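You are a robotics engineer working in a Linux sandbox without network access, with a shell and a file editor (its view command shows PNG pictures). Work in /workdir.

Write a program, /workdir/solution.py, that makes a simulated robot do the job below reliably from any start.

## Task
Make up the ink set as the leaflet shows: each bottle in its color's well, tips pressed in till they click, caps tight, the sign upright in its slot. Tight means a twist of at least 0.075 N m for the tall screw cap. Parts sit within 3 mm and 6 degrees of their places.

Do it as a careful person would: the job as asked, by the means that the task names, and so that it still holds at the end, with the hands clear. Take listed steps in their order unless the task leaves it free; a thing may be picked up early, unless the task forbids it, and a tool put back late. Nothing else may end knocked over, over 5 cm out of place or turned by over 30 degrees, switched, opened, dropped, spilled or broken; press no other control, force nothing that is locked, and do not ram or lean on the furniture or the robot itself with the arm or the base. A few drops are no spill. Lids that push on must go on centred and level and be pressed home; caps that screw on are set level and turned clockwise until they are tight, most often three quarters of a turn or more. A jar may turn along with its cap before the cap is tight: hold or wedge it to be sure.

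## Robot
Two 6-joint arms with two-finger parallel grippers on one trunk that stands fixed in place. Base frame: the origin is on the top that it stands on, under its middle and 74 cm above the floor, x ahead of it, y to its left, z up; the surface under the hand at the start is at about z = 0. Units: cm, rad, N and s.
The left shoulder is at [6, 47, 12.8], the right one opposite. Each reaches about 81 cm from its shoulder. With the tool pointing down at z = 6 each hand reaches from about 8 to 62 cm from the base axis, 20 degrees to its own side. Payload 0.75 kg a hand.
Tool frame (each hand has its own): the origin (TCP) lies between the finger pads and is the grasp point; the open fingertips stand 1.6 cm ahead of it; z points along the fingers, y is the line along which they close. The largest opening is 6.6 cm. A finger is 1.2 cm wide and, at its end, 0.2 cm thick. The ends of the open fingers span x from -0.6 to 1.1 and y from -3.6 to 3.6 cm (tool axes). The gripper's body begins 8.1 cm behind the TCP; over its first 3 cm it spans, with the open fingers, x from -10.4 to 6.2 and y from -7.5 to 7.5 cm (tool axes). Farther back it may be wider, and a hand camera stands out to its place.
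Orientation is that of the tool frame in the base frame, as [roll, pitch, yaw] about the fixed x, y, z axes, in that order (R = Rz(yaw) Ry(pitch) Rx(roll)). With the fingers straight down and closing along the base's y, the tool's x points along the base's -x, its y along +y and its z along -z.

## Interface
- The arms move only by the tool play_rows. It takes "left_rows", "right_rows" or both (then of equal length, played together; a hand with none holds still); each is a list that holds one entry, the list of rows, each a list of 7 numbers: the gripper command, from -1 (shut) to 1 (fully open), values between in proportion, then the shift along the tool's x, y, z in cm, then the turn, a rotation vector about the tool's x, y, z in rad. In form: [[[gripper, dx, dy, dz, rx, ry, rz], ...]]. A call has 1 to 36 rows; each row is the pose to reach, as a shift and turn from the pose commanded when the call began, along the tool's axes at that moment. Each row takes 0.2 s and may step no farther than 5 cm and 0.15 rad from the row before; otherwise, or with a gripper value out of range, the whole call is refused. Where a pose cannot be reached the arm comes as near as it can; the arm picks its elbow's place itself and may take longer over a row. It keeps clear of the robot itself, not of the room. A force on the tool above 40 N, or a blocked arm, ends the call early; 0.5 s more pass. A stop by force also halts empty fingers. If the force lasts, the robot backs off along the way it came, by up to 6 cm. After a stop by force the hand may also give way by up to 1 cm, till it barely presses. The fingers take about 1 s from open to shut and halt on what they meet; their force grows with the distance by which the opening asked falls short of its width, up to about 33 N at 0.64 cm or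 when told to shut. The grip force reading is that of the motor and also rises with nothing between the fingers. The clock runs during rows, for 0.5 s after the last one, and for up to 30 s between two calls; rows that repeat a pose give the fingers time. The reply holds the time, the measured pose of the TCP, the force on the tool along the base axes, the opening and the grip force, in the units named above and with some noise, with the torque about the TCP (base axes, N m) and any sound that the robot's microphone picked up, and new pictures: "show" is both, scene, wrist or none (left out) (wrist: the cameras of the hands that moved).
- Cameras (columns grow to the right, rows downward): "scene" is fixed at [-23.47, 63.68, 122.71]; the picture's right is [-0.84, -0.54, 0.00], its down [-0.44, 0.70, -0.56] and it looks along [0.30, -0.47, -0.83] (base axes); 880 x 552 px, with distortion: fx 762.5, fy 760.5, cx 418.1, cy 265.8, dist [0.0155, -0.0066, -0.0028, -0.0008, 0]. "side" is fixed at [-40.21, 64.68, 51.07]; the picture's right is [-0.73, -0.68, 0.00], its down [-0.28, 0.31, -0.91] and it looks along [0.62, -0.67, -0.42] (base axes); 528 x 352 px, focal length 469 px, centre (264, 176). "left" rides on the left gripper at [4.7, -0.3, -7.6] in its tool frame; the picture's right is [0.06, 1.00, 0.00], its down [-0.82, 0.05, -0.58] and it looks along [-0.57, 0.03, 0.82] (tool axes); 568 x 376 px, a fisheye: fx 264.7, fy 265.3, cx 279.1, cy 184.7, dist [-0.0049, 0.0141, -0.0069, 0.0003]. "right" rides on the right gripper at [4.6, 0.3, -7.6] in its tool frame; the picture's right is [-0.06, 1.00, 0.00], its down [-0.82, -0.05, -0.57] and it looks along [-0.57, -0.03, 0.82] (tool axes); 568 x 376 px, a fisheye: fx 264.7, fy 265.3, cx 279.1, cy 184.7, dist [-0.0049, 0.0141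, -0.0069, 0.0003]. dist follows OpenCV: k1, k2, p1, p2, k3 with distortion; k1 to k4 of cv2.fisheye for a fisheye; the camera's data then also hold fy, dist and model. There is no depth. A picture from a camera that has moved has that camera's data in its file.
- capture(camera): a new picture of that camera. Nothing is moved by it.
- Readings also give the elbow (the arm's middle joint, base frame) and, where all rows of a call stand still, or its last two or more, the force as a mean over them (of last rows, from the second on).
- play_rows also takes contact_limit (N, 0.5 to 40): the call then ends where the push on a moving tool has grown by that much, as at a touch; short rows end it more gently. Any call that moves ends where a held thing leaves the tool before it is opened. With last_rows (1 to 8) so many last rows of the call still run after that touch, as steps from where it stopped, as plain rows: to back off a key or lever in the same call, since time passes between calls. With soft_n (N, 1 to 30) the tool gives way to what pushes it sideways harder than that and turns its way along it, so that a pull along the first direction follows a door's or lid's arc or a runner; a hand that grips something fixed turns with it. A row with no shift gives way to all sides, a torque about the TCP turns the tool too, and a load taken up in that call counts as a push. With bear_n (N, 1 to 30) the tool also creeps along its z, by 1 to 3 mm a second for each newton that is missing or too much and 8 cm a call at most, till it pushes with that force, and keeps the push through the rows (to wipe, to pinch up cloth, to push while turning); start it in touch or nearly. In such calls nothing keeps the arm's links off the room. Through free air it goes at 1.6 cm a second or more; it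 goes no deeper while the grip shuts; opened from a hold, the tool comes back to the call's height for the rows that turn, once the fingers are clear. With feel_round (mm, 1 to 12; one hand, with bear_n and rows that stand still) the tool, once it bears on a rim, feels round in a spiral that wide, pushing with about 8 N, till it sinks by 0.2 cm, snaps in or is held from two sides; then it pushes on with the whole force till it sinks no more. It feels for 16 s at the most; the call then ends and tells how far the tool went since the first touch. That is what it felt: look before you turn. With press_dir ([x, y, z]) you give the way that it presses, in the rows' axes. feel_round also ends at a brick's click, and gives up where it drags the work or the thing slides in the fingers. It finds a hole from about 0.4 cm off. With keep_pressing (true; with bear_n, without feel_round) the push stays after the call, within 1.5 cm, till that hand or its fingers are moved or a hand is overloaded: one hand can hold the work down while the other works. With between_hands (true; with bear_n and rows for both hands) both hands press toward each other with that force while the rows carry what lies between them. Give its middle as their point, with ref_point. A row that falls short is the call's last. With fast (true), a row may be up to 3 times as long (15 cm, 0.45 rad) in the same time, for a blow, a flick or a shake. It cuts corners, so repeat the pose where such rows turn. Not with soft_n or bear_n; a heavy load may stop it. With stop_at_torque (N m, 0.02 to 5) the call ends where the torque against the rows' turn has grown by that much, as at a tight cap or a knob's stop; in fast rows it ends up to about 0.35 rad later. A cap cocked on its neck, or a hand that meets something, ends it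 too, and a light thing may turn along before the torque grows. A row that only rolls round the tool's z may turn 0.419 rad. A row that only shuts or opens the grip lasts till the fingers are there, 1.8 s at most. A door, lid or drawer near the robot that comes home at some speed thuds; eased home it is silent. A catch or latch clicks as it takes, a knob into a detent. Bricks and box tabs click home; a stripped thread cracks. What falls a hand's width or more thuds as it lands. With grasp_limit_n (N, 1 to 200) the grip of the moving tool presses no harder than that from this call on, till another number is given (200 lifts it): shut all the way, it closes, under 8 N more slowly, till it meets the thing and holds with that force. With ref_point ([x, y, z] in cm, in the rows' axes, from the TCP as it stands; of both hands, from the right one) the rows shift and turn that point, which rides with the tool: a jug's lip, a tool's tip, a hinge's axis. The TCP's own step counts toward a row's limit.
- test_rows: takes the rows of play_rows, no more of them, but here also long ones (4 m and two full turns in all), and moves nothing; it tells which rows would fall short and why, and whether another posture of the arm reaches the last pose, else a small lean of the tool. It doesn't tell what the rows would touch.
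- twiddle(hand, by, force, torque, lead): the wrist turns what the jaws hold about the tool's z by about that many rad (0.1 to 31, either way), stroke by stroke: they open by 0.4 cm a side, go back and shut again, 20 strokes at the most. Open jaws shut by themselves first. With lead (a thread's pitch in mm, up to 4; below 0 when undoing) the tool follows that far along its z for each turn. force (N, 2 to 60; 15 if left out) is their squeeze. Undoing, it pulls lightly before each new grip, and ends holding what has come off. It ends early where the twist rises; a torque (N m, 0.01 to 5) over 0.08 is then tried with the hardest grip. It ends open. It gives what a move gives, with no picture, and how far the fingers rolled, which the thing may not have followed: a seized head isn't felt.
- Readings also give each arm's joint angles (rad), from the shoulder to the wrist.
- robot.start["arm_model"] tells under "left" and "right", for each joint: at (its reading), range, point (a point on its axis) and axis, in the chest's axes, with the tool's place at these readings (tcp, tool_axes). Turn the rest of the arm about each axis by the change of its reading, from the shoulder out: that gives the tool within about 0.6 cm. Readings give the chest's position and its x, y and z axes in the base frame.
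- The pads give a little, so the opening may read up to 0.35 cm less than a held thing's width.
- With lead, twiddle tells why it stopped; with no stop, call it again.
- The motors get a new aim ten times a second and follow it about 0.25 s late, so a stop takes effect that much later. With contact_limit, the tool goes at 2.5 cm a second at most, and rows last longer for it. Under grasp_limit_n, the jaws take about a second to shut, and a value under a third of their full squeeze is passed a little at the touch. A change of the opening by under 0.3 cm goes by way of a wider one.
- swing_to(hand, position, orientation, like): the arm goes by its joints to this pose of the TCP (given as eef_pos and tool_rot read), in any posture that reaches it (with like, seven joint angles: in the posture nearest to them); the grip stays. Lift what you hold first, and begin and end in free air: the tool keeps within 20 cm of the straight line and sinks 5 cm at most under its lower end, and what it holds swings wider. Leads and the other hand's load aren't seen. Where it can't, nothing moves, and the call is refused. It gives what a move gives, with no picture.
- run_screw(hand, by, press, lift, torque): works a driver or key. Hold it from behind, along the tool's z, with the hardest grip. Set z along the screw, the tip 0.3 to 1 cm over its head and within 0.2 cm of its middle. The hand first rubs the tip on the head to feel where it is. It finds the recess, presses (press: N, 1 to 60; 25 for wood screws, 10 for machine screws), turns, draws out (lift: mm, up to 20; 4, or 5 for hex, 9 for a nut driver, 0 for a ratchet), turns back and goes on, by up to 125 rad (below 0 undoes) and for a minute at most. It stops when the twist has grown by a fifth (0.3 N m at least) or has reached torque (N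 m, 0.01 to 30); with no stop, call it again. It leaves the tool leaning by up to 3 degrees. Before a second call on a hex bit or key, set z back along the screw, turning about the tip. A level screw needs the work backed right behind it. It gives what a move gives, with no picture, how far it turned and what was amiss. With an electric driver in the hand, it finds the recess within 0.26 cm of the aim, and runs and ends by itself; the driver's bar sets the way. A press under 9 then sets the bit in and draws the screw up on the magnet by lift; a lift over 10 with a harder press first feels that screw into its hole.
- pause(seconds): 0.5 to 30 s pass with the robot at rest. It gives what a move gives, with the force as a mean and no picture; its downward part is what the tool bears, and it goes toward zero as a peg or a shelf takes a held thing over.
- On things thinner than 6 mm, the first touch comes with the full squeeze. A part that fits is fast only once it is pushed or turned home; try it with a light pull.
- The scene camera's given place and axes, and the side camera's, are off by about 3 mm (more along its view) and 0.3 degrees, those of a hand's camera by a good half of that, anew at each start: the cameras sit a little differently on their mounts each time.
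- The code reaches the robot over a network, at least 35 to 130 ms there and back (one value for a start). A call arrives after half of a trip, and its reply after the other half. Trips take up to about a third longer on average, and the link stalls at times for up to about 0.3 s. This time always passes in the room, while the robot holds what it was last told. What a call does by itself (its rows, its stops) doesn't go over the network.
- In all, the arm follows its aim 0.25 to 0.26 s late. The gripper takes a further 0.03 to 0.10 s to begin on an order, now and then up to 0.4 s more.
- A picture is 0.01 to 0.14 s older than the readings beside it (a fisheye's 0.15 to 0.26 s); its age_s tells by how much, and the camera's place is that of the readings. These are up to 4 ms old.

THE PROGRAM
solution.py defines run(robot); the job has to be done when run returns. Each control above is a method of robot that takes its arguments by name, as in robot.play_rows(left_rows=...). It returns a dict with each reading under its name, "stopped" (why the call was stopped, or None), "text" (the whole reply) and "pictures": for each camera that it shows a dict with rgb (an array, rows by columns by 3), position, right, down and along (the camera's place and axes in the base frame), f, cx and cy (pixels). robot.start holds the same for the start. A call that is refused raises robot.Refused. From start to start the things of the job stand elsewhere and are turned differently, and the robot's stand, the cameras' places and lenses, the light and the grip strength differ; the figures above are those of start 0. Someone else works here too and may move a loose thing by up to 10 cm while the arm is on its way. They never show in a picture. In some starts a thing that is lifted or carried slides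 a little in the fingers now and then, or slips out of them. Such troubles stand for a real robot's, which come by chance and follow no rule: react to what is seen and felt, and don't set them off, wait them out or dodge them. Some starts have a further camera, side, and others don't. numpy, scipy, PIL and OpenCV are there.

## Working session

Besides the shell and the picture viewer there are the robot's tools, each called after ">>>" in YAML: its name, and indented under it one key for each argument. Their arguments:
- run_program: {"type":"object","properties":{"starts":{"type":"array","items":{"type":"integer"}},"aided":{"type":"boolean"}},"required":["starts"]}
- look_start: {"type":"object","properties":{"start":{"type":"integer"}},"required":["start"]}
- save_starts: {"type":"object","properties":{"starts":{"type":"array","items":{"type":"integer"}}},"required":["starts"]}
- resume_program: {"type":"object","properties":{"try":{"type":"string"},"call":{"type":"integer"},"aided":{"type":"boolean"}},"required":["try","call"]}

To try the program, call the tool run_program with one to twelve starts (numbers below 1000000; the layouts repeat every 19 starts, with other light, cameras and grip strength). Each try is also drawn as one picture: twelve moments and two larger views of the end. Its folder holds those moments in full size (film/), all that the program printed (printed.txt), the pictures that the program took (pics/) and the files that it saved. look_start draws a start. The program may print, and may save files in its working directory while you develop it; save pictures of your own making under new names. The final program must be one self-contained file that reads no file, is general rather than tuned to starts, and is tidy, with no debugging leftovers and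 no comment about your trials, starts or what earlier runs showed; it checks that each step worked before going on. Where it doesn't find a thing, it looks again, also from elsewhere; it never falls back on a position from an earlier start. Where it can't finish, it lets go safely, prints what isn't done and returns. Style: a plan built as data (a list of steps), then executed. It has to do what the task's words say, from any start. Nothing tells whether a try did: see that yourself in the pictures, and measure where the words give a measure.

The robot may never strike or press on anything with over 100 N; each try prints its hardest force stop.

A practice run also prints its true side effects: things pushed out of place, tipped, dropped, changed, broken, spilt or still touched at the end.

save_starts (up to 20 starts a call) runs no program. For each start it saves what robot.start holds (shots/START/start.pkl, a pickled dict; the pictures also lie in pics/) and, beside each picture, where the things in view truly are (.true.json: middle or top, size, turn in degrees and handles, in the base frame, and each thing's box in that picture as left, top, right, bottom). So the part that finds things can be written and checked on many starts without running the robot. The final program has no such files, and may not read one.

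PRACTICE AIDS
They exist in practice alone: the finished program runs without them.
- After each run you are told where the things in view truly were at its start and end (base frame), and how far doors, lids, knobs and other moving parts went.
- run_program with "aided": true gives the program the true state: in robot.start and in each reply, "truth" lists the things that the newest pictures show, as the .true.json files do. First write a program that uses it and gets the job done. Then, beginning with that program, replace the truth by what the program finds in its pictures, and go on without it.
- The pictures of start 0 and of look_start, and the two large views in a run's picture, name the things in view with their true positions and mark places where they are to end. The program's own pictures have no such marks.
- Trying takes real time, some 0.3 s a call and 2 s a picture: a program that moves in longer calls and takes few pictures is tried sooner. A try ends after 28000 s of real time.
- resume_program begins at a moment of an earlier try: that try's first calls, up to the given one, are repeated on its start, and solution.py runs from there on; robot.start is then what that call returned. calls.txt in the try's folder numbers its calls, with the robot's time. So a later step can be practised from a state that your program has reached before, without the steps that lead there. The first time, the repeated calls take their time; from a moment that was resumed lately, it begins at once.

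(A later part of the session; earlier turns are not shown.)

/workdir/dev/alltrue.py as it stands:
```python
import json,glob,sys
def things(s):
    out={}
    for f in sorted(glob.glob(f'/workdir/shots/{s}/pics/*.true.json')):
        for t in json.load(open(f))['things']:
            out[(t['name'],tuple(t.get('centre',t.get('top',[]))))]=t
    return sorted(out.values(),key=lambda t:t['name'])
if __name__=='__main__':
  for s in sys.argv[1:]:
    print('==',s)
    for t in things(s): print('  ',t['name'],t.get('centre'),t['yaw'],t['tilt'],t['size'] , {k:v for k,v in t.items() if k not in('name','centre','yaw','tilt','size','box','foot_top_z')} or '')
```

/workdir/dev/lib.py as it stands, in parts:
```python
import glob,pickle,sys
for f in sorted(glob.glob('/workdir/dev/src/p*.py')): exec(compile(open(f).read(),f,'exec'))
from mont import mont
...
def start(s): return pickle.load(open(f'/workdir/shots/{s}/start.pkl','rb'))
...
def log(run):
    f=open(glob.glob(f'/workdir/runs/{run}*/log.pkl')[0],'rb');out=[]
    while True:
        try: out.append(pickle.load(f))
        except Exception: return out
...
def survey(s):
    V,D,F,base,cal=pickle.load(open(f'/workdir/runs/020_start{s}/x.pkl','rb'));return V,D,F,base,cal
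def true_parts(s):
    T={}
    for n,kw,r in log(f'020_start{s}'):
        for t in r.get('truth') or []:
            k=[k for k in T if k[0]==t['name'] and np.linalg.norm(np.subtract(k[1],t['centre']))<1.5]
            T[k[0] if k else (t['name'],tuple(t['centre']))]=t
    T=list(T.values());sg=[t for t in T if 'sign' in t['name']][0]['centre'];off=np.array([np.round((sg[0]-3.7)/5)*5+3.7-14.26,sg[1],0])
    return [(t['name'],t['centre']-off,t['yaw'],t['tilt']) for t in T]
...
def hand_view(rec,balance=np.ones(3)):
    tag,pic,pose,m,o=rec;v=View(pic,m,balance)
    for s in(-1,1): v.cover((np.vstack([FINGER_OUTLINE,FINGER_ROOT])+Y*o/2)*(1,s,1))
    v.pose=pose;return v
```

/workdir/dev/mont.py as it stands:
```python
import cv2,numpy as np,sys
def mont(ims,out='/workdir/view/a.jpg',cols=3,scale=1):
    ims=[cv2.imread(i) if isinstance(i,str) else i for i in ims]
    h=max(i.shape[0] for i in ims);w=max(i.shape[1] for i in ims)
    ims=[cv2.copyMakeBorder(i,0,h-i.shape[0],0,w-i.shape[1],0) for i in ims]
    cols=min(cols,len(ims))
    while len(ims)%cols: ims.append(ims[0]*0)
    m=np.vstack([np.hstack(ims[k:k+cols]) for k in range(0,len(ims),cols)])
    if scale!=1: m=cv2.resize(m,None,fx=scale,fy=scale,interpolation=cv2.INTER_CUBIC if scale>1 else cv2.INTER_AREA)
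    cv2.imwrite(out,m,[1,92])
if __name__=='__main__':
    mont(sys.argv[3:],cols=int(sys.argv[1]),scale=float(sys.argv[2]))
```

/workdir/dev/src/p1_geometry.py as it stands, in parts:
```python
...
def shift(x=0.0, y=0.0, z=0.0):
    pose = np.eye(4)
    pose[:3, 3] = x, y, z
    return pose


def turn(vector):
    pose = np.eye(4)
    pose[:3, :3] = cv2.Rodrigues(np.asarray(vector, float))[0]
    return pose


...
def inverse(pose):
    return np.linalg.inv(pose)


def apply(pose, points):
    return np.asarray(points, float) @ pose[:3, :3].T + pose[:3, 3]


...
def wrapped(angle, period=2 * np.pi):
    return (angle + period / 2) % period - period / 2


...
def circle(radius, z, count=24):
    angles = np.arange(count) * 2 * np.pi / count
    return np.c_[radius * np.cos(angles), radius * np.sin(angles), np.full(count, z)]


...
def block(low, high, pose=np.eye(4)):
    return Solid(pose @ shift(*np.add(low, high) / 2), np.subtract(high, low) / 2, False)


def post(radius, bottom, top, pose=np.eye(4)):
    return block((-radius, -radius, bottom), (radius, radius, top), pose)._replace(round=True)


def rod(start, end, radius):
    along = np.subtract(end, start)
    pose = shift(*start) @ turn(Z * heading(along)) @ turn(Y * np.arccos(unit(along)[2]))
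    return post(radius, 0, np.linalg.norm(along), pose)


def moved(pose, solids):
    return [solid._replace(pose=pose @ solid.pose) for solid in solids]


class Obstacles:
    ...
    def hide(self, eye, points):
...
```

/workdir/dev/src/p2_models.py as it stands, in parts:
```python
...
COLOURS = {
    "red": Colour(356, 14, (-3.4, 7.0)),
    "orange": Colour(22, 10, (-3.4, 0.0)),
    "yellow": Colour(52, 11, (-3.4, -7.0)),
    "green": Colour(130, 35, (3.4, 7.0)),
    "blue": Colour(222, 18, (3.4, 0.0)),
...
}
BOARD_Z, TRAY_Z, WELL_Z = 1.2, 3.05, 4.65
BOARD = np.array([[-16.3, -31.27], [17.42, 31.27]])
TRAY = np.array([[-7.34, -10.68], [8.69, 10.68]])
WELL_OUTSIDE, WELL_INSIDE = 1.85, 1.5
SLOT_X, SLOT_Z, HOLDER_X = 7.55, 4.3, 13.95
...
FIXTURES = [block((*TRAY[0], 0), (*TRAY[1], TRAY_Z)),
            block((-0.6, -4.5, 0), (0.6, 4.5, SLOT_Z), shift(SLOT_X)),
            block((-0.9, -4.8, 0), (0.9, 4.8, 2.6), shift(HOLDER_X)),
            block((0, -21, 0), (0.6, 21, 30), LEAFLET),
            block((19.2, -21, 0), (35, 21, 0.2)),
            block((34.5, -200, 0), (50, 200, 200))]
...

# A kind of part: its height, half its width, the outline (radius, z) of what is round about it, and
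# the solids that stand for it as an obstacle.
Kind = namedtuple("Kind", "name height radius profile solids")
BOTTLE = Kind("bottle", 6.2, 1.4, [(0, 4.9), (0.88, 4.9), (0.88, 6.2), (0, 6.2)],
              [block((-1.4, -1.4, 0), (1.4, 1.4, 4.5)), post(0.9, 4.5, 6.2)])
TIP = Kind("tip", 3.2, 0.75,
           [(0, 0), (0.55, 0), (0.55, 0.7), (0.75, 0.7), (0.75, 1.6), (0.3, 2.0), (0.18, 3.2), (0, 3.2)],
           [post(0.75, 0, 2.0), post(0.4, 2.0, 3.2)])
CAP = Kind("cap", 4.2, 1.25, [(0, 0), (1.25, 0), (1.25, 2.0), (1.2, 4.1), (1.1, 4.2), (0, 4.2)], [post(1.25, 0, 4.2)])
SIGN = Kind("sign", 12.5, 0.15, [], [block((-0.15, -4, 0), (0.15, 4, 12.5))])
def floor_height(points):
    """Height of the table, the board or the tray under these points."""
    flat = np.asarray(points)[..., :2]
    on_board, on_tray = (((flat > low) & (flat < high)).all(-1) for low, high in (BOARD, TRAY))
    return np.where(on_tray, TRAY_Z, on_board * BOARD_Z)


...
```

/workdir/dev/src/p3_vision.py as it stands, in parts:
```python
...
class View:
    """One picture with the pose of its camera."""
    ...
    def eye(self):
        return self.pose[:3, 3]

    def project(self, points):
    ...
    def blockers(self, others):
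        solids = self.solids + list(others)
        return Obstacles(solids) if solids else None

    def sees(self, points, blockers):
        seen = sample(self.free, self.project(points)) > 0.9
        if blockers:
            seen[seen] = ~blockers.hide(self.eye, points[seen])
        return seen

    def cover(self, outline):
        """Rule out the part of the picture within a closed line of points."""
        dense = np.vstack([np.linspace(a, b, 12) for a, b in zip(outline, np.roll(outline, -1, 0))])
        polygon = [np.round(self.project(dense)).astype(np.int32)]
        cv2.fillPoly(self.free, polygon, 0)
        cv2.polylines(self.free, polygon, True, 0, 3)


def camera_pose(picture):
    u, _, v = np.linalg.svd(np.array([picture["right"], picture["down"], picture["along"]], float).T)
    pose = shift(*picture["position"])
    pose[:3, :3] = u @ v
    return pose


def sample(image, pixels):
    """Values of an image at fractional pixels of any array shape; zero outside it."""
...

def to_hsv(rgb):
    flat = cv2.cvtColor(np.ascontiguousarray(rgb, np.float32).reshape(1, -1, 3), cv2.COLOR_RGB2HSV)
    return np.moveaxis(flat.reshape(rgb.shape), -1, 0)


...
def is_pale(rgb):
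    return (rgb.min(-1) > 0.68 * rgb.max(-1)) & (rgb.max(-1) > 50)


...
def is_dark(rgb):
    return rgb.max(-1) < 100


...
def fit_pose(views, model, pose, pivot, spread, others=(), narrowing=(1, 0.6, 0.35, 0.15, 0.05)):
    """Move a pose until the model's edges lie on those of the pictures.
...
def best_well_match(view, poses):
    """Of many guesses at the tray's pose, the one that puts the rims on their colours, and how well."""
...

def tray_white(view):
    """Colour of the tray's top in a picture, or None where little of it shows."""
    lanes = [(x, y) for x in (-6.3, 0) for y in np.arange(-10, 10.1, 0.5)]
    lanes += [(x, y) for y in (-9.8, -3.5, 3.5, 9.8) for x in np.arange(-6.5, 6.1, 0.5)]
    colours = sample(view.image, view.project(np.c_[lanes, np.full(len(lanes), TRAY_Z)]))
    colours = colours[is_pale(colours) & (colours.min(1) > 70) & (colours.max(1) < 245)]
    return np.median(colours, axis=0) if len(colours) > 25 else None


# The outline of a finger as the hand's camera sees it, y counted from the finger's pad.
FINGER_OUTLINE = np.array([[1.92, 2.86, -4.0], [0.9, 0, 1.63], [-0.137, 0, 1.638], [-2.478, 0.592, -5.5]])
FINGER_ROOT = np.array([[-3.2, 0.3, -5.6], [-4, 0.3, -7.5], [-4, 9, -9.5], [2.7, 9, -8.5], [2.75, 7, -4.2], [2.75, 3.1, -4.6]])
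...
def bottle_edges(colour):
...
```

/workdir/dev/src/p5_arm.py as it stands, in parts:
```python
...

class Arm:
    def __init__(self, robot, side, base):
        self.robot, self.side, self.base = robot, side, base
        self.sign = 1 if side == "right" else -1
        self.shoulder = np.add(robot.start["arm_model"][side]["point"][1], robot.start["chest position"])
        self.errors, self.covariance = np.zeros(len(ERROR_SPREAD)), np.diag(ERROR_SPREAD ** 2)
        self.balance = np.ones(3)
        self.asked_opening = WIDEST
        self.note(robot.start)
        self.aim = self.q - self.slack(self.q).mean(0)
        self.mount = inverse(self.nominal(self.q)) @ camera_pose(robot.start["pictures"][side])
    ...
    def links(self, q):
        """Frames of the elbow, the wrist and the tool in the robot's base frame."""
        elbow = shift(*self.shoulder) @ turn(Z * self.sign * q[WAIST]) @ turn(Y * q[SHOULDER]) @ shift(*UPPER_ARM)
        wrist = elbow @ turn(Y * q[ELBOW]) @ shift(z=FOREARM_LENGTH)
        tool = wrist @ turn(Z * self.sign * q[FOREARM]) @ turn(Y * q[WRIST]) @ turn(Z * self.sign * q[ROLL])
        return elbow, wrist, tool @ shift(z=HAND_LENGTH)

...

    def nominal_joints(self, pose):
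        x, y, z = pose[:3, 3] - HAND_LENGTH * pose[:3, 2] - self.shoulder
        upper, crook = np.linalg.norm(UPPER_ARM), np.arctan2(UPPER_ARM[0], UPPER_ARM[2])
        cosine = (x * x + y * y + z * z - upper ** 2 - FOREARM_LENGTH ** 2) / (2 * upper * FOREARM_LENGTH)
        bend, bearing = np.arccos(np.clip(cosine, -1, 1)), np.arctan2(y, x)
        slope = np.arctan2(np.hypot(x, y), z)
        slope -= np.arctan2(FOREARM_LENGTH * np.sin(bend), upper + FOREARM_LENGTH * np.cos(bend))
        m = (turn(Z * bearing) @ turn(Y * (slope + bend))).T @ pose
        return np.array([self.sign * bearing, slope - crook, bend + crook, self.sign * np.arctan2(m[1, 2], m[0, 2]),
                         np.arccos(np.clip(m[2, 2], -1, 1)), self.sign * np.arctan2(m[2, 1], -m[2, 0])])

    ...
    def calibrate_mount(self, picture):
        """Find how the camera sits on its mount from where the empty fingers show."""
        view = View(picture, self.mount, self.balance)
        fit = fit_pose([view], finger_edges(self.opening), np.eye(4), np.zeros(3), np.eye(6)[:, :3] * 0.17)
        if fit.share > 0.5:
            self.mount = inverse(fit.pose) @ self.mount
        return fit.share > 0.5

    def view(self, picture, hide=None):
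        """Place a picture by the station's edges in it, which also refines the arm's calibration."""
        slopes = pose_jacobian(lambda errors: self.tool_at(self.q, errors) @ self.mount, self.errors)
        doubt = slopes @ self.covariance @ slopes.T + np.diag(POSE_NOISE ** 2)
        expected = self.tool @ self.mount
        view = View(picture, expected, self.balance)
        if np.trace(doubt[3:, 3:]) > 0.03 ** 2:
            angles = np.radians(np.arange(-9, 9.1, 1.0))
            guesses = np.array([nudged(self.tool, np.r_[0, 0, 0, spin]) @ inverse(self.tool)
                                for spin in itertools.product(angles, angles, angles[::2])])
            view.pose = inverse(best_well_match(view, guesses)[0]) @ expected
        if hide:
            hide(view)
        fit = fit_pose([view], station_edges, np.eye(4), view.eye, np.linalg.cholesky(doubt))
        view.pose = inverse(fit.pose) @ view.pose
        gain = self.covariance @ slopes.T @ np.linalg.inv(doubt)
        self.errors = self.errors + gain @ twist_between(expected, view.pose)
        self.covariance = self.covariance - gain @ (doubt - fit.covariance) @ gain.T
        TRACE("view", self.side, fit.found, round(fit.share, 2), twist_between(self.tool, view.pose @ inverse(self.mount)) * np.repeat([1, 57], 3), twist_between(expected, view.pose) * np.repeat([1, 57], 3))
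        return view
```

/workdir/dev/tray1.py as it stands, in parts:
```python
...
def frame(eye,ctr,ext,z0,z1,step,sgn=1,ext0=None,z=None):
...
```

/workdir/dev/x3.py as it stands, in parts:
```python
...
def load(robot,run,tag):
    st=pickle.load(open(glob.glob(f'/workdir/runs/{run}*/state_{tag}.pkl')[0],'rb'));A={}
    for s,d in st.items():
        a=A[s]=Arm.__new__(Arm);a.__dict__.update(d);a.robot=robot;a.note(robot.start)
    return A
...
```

```bash
cd /workdir/dev; python - <<'E'
s=open('src/p2_models.py').read()
s=s.replace("1.2, 3.05, 4.65","1.2, 3.22, 4.78").replace("[[-16.3, -31.27], [17.42, 31.27]]","[[-16.33, -31.43], [17.5, 31.43]]").replace("[[-7.34, -10.68], [8.69, 10.68]]","[[-7.3, -10.66], [8.65, 10.66]]")
s=s.replace('''
# A kind of part''','''
# The robot's own mast and the walls beside it, in its base frame.
MAST = [post(5.2, 0, 4.5), post(4.2, 4.5, 10), rod((-1, 0, 9), (-11, 0, 40), 3), post(11, 36, 70, shift(-8))]

# A kind of part''').replace(" and the walls beside it","")
open('src/p2_models.py','w').write(s)
s=open('src/p5_arm.py').read()
s=s.replace('''

class Arm:''','''
# The hand in the tool frame.  A finger is given by cuts across it: z, x from and to, and y from and to,
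# counted from its pad.  Behind the fingers come the rail, the two cameras and the body.
FINGER = np.array([[1.63, -0.2, 0.92, 0, 0.25], [0.9, -0.45, 1.1, 0.03, 0.5], [0, -0.75, 1.35, 0.12, 0.95],
                   [-1, -1.1, 1.6, 0.2, 1.45], [-2, -1.45, 1.9, 0.3, 1.9], [-3, -1.8, 2.2, 0.3, 2.4],
                   [-4, -2.15, 2.5, 0.3, 2.9], [-5, -2.5, 2.8, 0.3, 3.6], [-6.2, -2.6, 2.8, 0.3, 3.6]])
HAND_BLOCKS = [((-2, -7.5, -10), (2.6, 7.5, -7)), ((3.5, -1.4, -9.5), (6.2, 1.4, -7)),
               ((-11.3, -2.5, -13), (-4, 2.5, -8.1)), ((-4, -2.8, -22), (2.2, 2.8, -10))]


def skin(low, high, step=1.4):
    grid = np.array(list(itertools.product(*(np.linspace(a, b, int((b - a) / step) + 2) for a, b in zip(low, high)))))
    return grid[((grid == low) | (grid == high)).any(1)]


HAND_POINTS = np.vstack([skin(*corners) for corners in HAND_BLOCKS])
FINGER_POINTS = np.unique(np.vstack([skin((x0, y0, z), (x1, y1, z), 1.0) for z, x0, x1, y0, y1 in FINGER]), axis=0)


def both_fingers(points, opening):
    return [(points + Y * opening / 2) * (1, side, 1) for side in (-1, 1)]


class Arm:''')
s=s.replace('''    def nominal_joints(''','''    def foot(self):
        place = self.base @ shift(*self.shoulder[:2]) @ shift(*self.errors[6:8])
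        return [post(10.5, 0, 1.5, place), post(7.5, 0, 8, place), post(5, 0, 15, place)]

    def limbs(self):
        elbow, wrist, _ = (apply(self.base, frame[:3, 3]) for frame in self.links(self.q))
        return [rod(apply(self.base, self.shoulder), elbow, 6), rod(elbow, wrist, 5)]

    def hand(self):
        return [block((-11.5, -7.5, -14), (6.5, 7.5, -6), self.tool), block((-4, -6, -23), (3, 6, 2), self.tool)]

    def nominal_joints(''')
s=s.replace("def view(self, picture, hide=None):","def view(self, picture, solids, others):")
s=s.replace('''        view = View(picture, expected, self.balance)
''','''        view = View(picture, expected, self.balance, solids)
        for outline in both_fingers(np.vstack([FINGER_OUTLINE, FINGER_ROOT]), self.opening):
            view.cover(apply(self.tool, outline))
''').replace('''        if hide:
            hide(view)
''','').replace("np.linalg.cholesky(doubt))","np.linalg.cholesky(doubt), others)")
s=s.replace('''            view.pose = inverse(best_well_match(view, guesses)[0]) @ expected
''','''            view.pose = inverse(best_well_match(view, guesses)[0]) @ expected
            self.balance = self.balance * view.whiten()
''')
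open('src/p5_arm.py','w').write(s)
s=open('src/p3_vision.py').read()
a=s.index('def tray_white');b=s.index('# The outline of a finger')
s=s[:a]+s[b:]
s=s.replace('''    def cover(self''','''    def whiten(self):
        """Take out the camera's colour cast by the white of the tray.  Gives the gains used."""
        lanes = [(x, y) for x in (-6.3, 0) for y in np.arange(-10, 10.1, 0.5)]
        lanes += [(x, y) for y in (-9.8, -3.5, 3.5, 9.8) for x in np.arange(-6.5, 6.1, 0.5)]
        colours = sample(self.image, self.project(np.c_[lanes, np.full(len(lanes), TRAY_Z)]))
        colours = colours[is_pale(colours) & (colours.min(1) > 70) & (colours.max(1) < 245)]
        white = np.median(colours, axis=0) if len(colours) > 15 else np.ones(3)
        self.image *= white.mean() / white
        return white.mean() / white

    def cover(self''')
open('src/p3_vision.py','w').write(s)
s=open('lib.py').read().replace('14.26','14.3')
s+='''
def replay(s):
    """views of a survey run, recalibrated"""
    global TRACE
    TRACE=lambda *a:None
    V,D,F,base,cal=survey(s)
    class Rb: start=log(f'020_start{s}')[0][2]
    A={k:Arm(Rb,k,base) for k in('left','right')};home=np.array([.1,-.45,1.9,0,1.6,0])
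    for a in A.values(): a.calibrate_mount(Rb.start['pictures'][a.side]);a.q=home
    fixed=moved(base,MAST)+A['left'].foot()+A['right'].foot()+FIXTURES[3:4]+moved(shift(HOLDER_X,0,1.2)@turn(Y*.05),SIGN.solids);vs=[]
    for rec,(side,q) in zip(V,D):
        for a in A.values(): a.q=home
        a=A[side];a.q=q;vs.append(a.view(rec[1],fixed+A['left'].limbs()+A['right'].limbs(),[]))
    for a in A.values(): a.q=home
    for n,pic in F.items():
        v=View(pic,base@camera_pose(pic),np.ones(3),fixed+[x for a in A.values() for x in a.limbs()+a.hand()]);v.whiten()
        f=fit_pose([v],station_edges,np.eye(4),np.zeros(3),np.diag([.8,.8,.5,.006,.006,.006]));v.pose=inverse(f.pose)@v.pose;vs.append(v)
    return vs,base,fixed
'''
open('lib.py','w').write(s)
E
cat > src/p4_finding.py <<'E'
# ---------------------------------------------------------------------------------------------
# Finding parts
# ---------------------------------------------------------------------------------------------

def relative_change(inside, outside):
    return (inside - outside) / (np.maximum(inside, outside).mean(-1, keepdims=True) + 25)


def cap_contrast(inside, outside):
    return np.clip(-relative_change(inside, outside).mean(-1) / 0.45, 0, 1) * is_dark(inside) * is_plain(inside)


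def tip_contrast(inside, outside):
    change = relative_change(inside, outside)
    return np.clip(np.maximum(change.mean(-1) / 0.15, (change[..., 2] - change[..., 0]) / 0.2), 0, 1) * is_pale(inside)


def bottle_contrast(colour):
    def contrast(inside, outside):
        hue, saturation, _ = to_hsv(inside)
        inked = (np.abs(wrapped(hue - colour.hue, 360)) < colour.width) * np.clip(saturation / 0.2 - 1.2, 0, 1)
        return np.clip(np.linalg.norm(relative_change(inside, outside), axis=-1) / 0.3, 0, 1) * inked
    return contrast


def is_plain(rgb):
    return np.ptp(rgb, axis=-1) < 12 + 0.3 * rgb.max(-1)


class Part:
    def __init__(self, kind, colour=None):
        self.kind, self.colour = kind, colour
        self.pose = None
        self.edges = bottle_edges(COLOURS[colour]) if kind is BOTTLE else {"tip": tip_edges, "cap": cap_edges}[kind.name]
        self.contrast = bottle_contrast(COLOURS[colour]) if kind is BOTTLE else {"tip": tip_contrast, "cap": cap_contrast}[kind.name]


def blob_scores(views, part, cells, others):
    """For each spot, how well something of the part's size and colour stands out there in all views."""
    points = np.c_[cells, floor_height(cells) + part.kind.radius + 0.3]
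    total, weights = np.zeros(len(cells)), np.full(len(cells), 4.0)
    for view in views:
        seen = np.flatnonzero(view.scale(points) > 4)
        seen = seen[view.sees(points[seen], view.blockers(others))]
        pixels, scale = view.project(points[seen]), view.scale(points[seen])
        spokes = part.kind.radius * scale[:, None, None] * circle(1, 0, 10)[:, :2]
        inside = sample(view.image, pixels[:, None] + 0.4 * spokes[:, ::2]).mean(1, keepdims=True)
        contrast = part.contrast(inside, sample(view.image, pixels[:, None] + 1.8 * spokes))
        total[seen] += scale * np.sort(contrast, axis=1)[:, 3:6].mean(1)
        weights[seen] += scale
    return total / weights


E
cat > t.py <<'E'
from lib import *
import time
ims=[]
for s in (19,21):
    t=time.time();vs,base,fixed=replay(s);print(time.time()-t)
    xs,ys=np.arange(-32,34,.4),np.arange(-52,52,.4);cells=np.stack(np.meshgrid(xs,ys),-1).reshape(-1,2)
    for p in (Part(TIP),Part(CAP),Part(BOTTLE,'orange'),Part(BOTTLE,'yellow'),Part(BOTTLE,'blue')):
        t=time.time();S=blob_scores(vs,p,cells,[]).reshape(len(ys),-1);print(round(time.time()-t,1),end=' ')
        im=cv2.applyColorMap(cv2.resize((S*255).astype(np.uint8),None,fx=2,fy=2),cv2.COLORMAP_INFERNO)
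        for n,c,yaw,tilt in true_parts(s):
            if p.kind.name in n and (p.colour or '') in n: cv2.circle(im,(int((c[0]+32)*5),int((c[1]+52)*5)),12,(0,255,0))
        ims.append(im)
mont(ims,cols=5)
mont([np.clip(v.image[...,::-1]+(v.free<.9)[...,None]*np.array([60,0,0]),0,255).astype(np.uint8) for v in (vs[0],vs[7],hand_view(pickle.load(open('/workdir/runs/006_start8/views.pkl','rb'))[18]))],'/workdir/view/b.jpg',scale=.8)
E
python t.py
```

```text
3.9720892906188965
0.8 0.6 Traceback (most recent call last):
  File "/workdir/dev/t.py", line 8, in <module>
    t=time.time();S=blob_scores(vs,p,cells,[]).reshape(len(ys),-1);print(round(time.time()-t,1),end=' ')
                    ~~~~~~~~~~~^^^^^^^^^^^^^^^
  File "/workdir/dev/src/p4_finding.py", line 48, in blob_scores
    contrast = part.contrast(inside, sample(view.image, pixels[:, None] + 1.8 * spokes))
  File "/workdir/dev/src/p4_finding.py", line 20, in contrast
    hue, saturation, _ = to_hsv(inside)
                         ~~~~~~^^^^^^^^
  File "/workdir/dev/src/p3_vision.py", line 89, in to_hsv
    flat = cv2.cvtColor(np.ascontiguousarray(rgb, np.float32).reshape(1, -1, 3), cv2.COLOR_RGB2HSV)
cv2.error: OpenCV(4.12.0) /io/opencv/modules/imgproc/src/color.cpp:199: error: (-215:Assertion failed) !_src.empty() in function 'cvtColor'
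```

View /workdir/view/a.jpg

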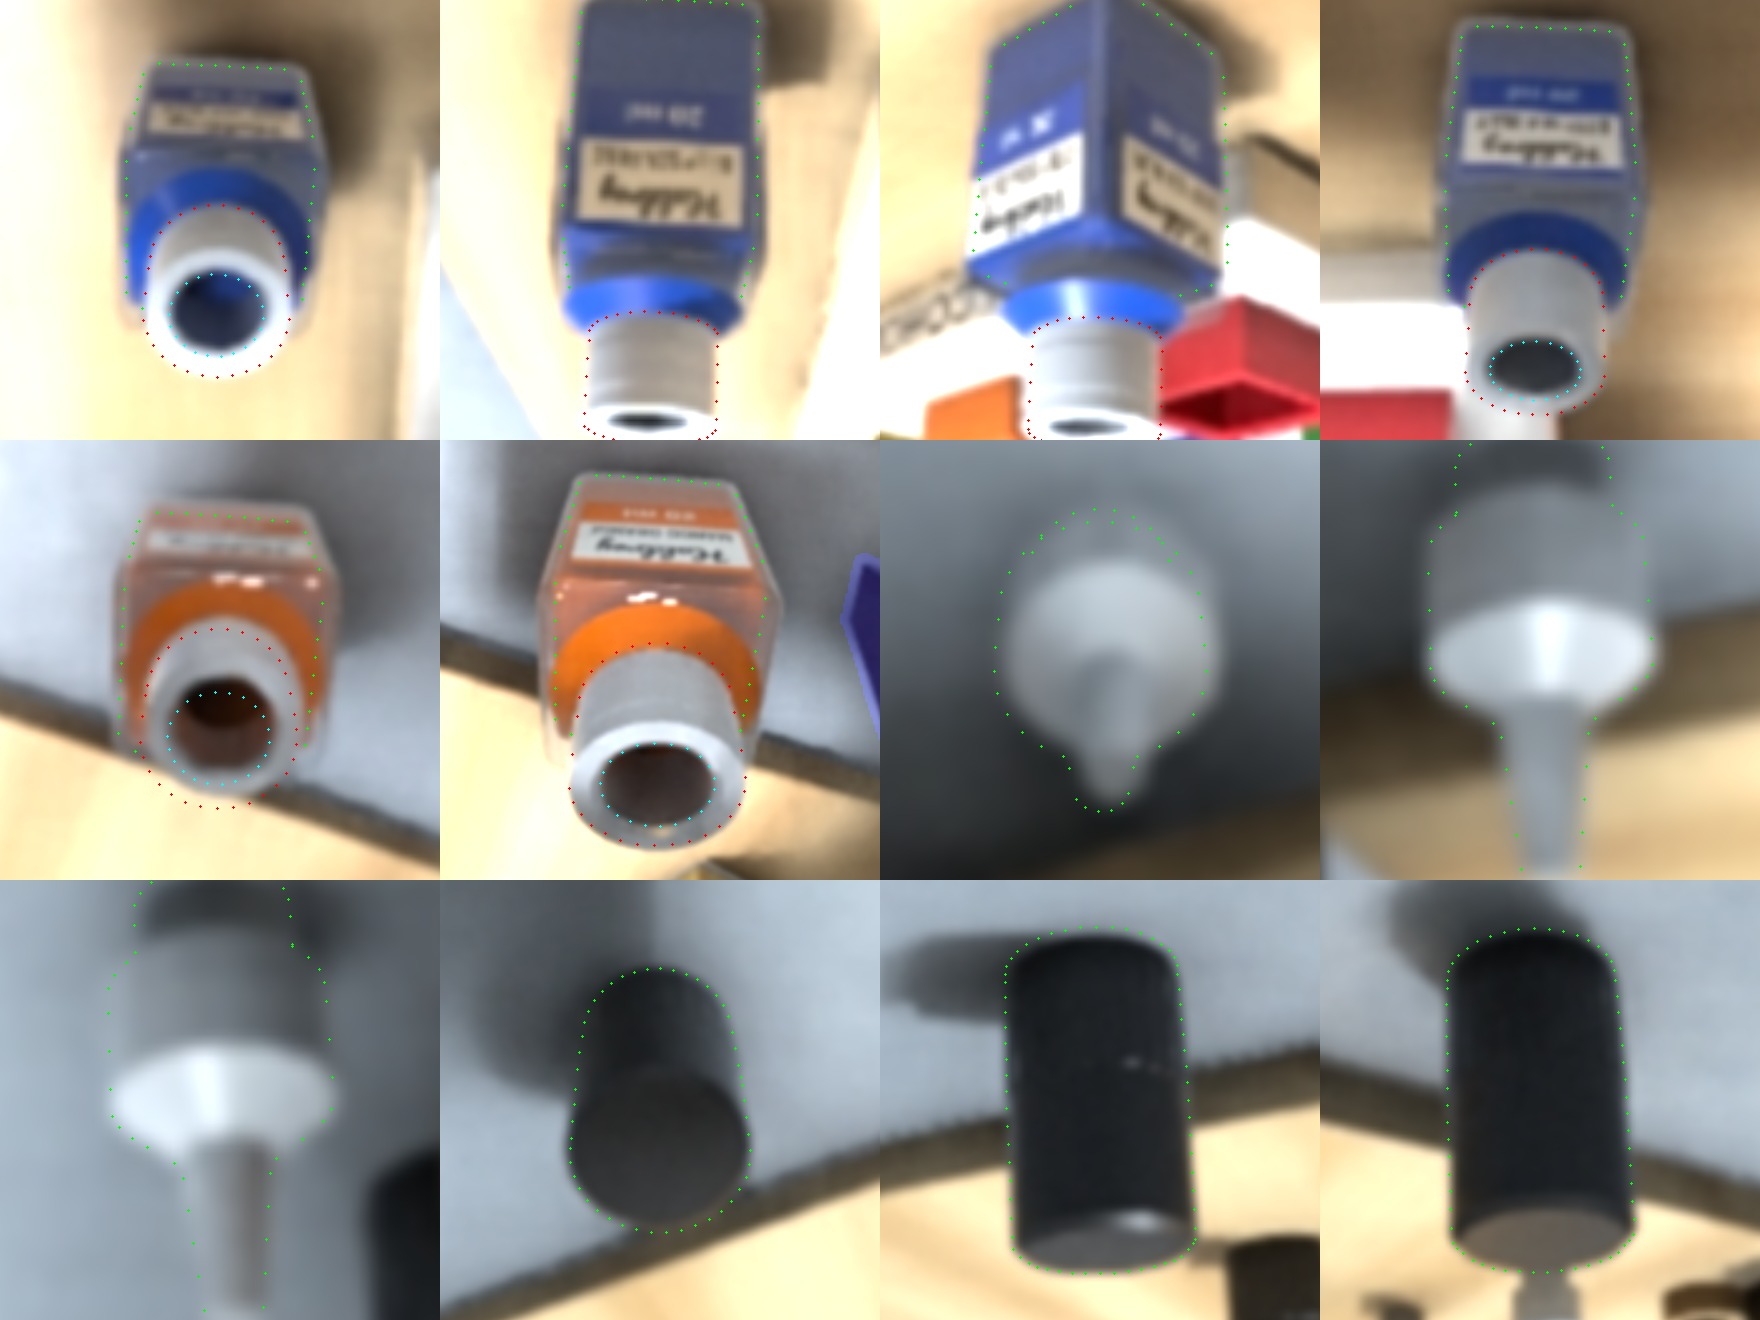

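View /workdir/view/b.jpg

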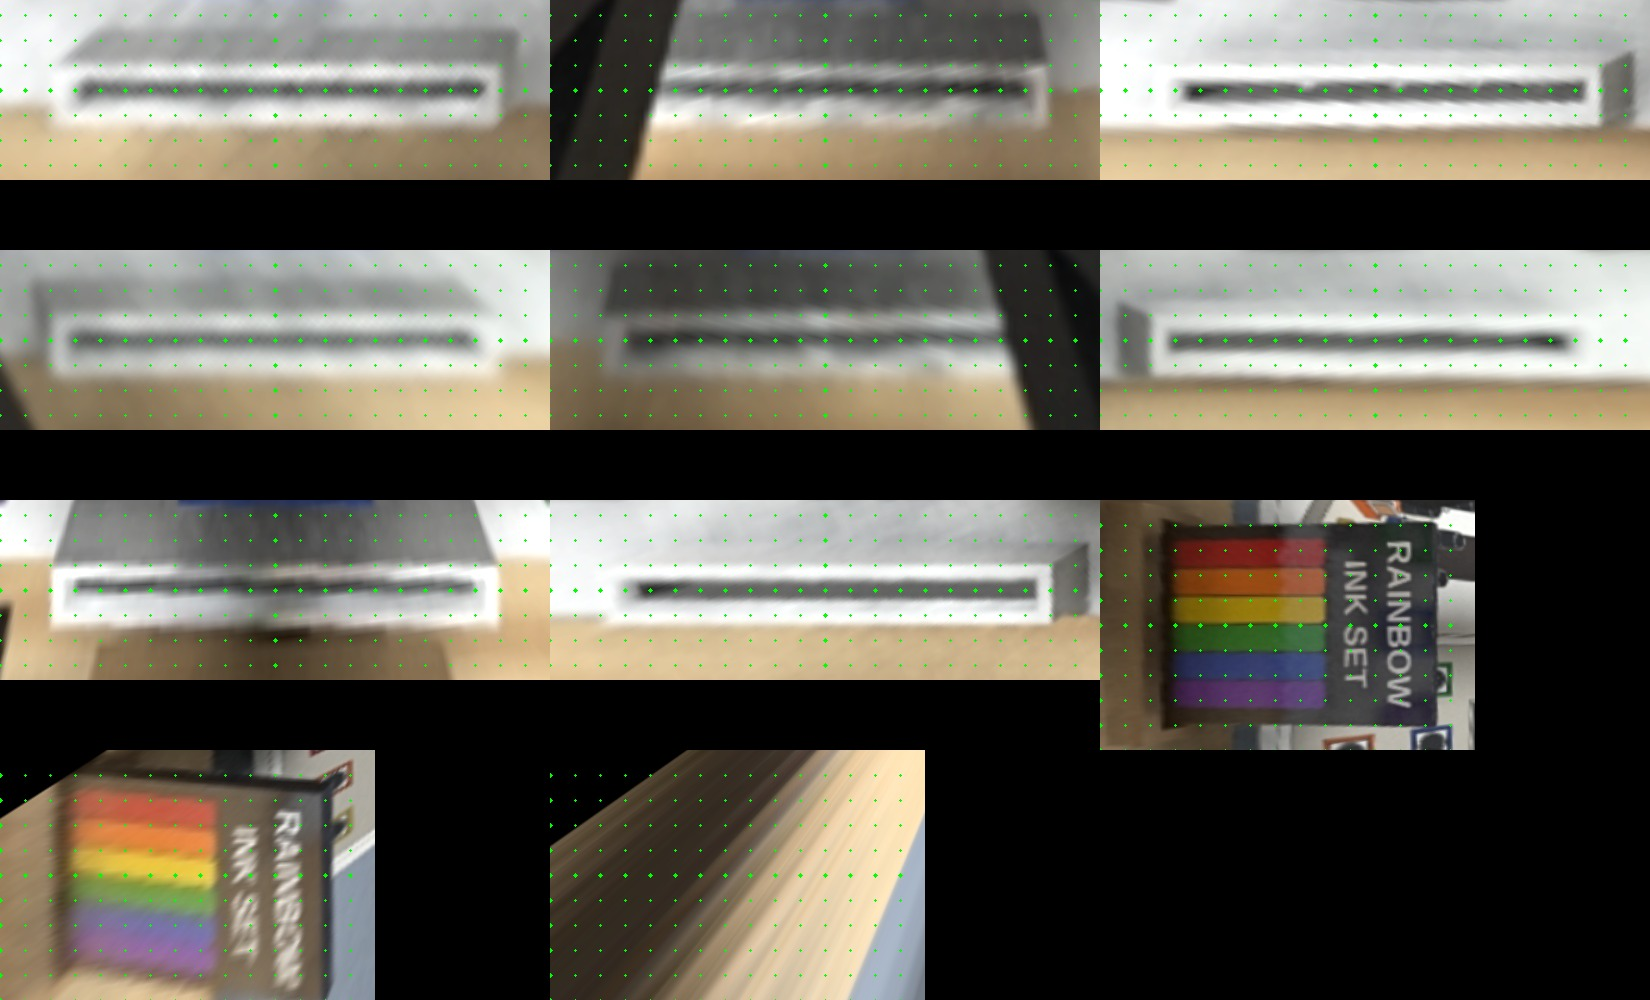

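```bash
cd /workdir/dev; python - <<'E'
s=open('src/p3_vision.py').read()
s=s.replace('''def to_hsv(rgb):
    flat = cv2.cvtColor(np.ascontiguousarray(rgb, np.float32).reshape(1, -1, 3), cv2.COLOR_RGB2HSV)
    return np.moveaxis(flat.reshape(rgb.shape), -1, 0)''','''def to_hsv(rgb):
    row = np.ascontiguousarray(rgb, np.float32).reshape(1, -1, 3)
    hsv = cv2.cvtColor(row, cv2.COLOR_RGB2HSV) if row.size else row
    return np.moveaxis(hsv.reshape(rgb.shape), -1, 0)''')
open('src/p3_vision.py','w').write(s)
s=open('lib.py').read().replace("import glob,pickle,sys\n","import glob,pickle,sys,os,time\nfor f in glob.glob('/workdir/view/[ab].jpg'): os.remove(f)\n")
open('lib.py','w').write(s)
E
python t.py
```

```text
3.880408525466919
0.7 0.6 0.5 0.5 0.6 3.9140474796295166
0.6 0.6 0.6 0.6 0.5 
```

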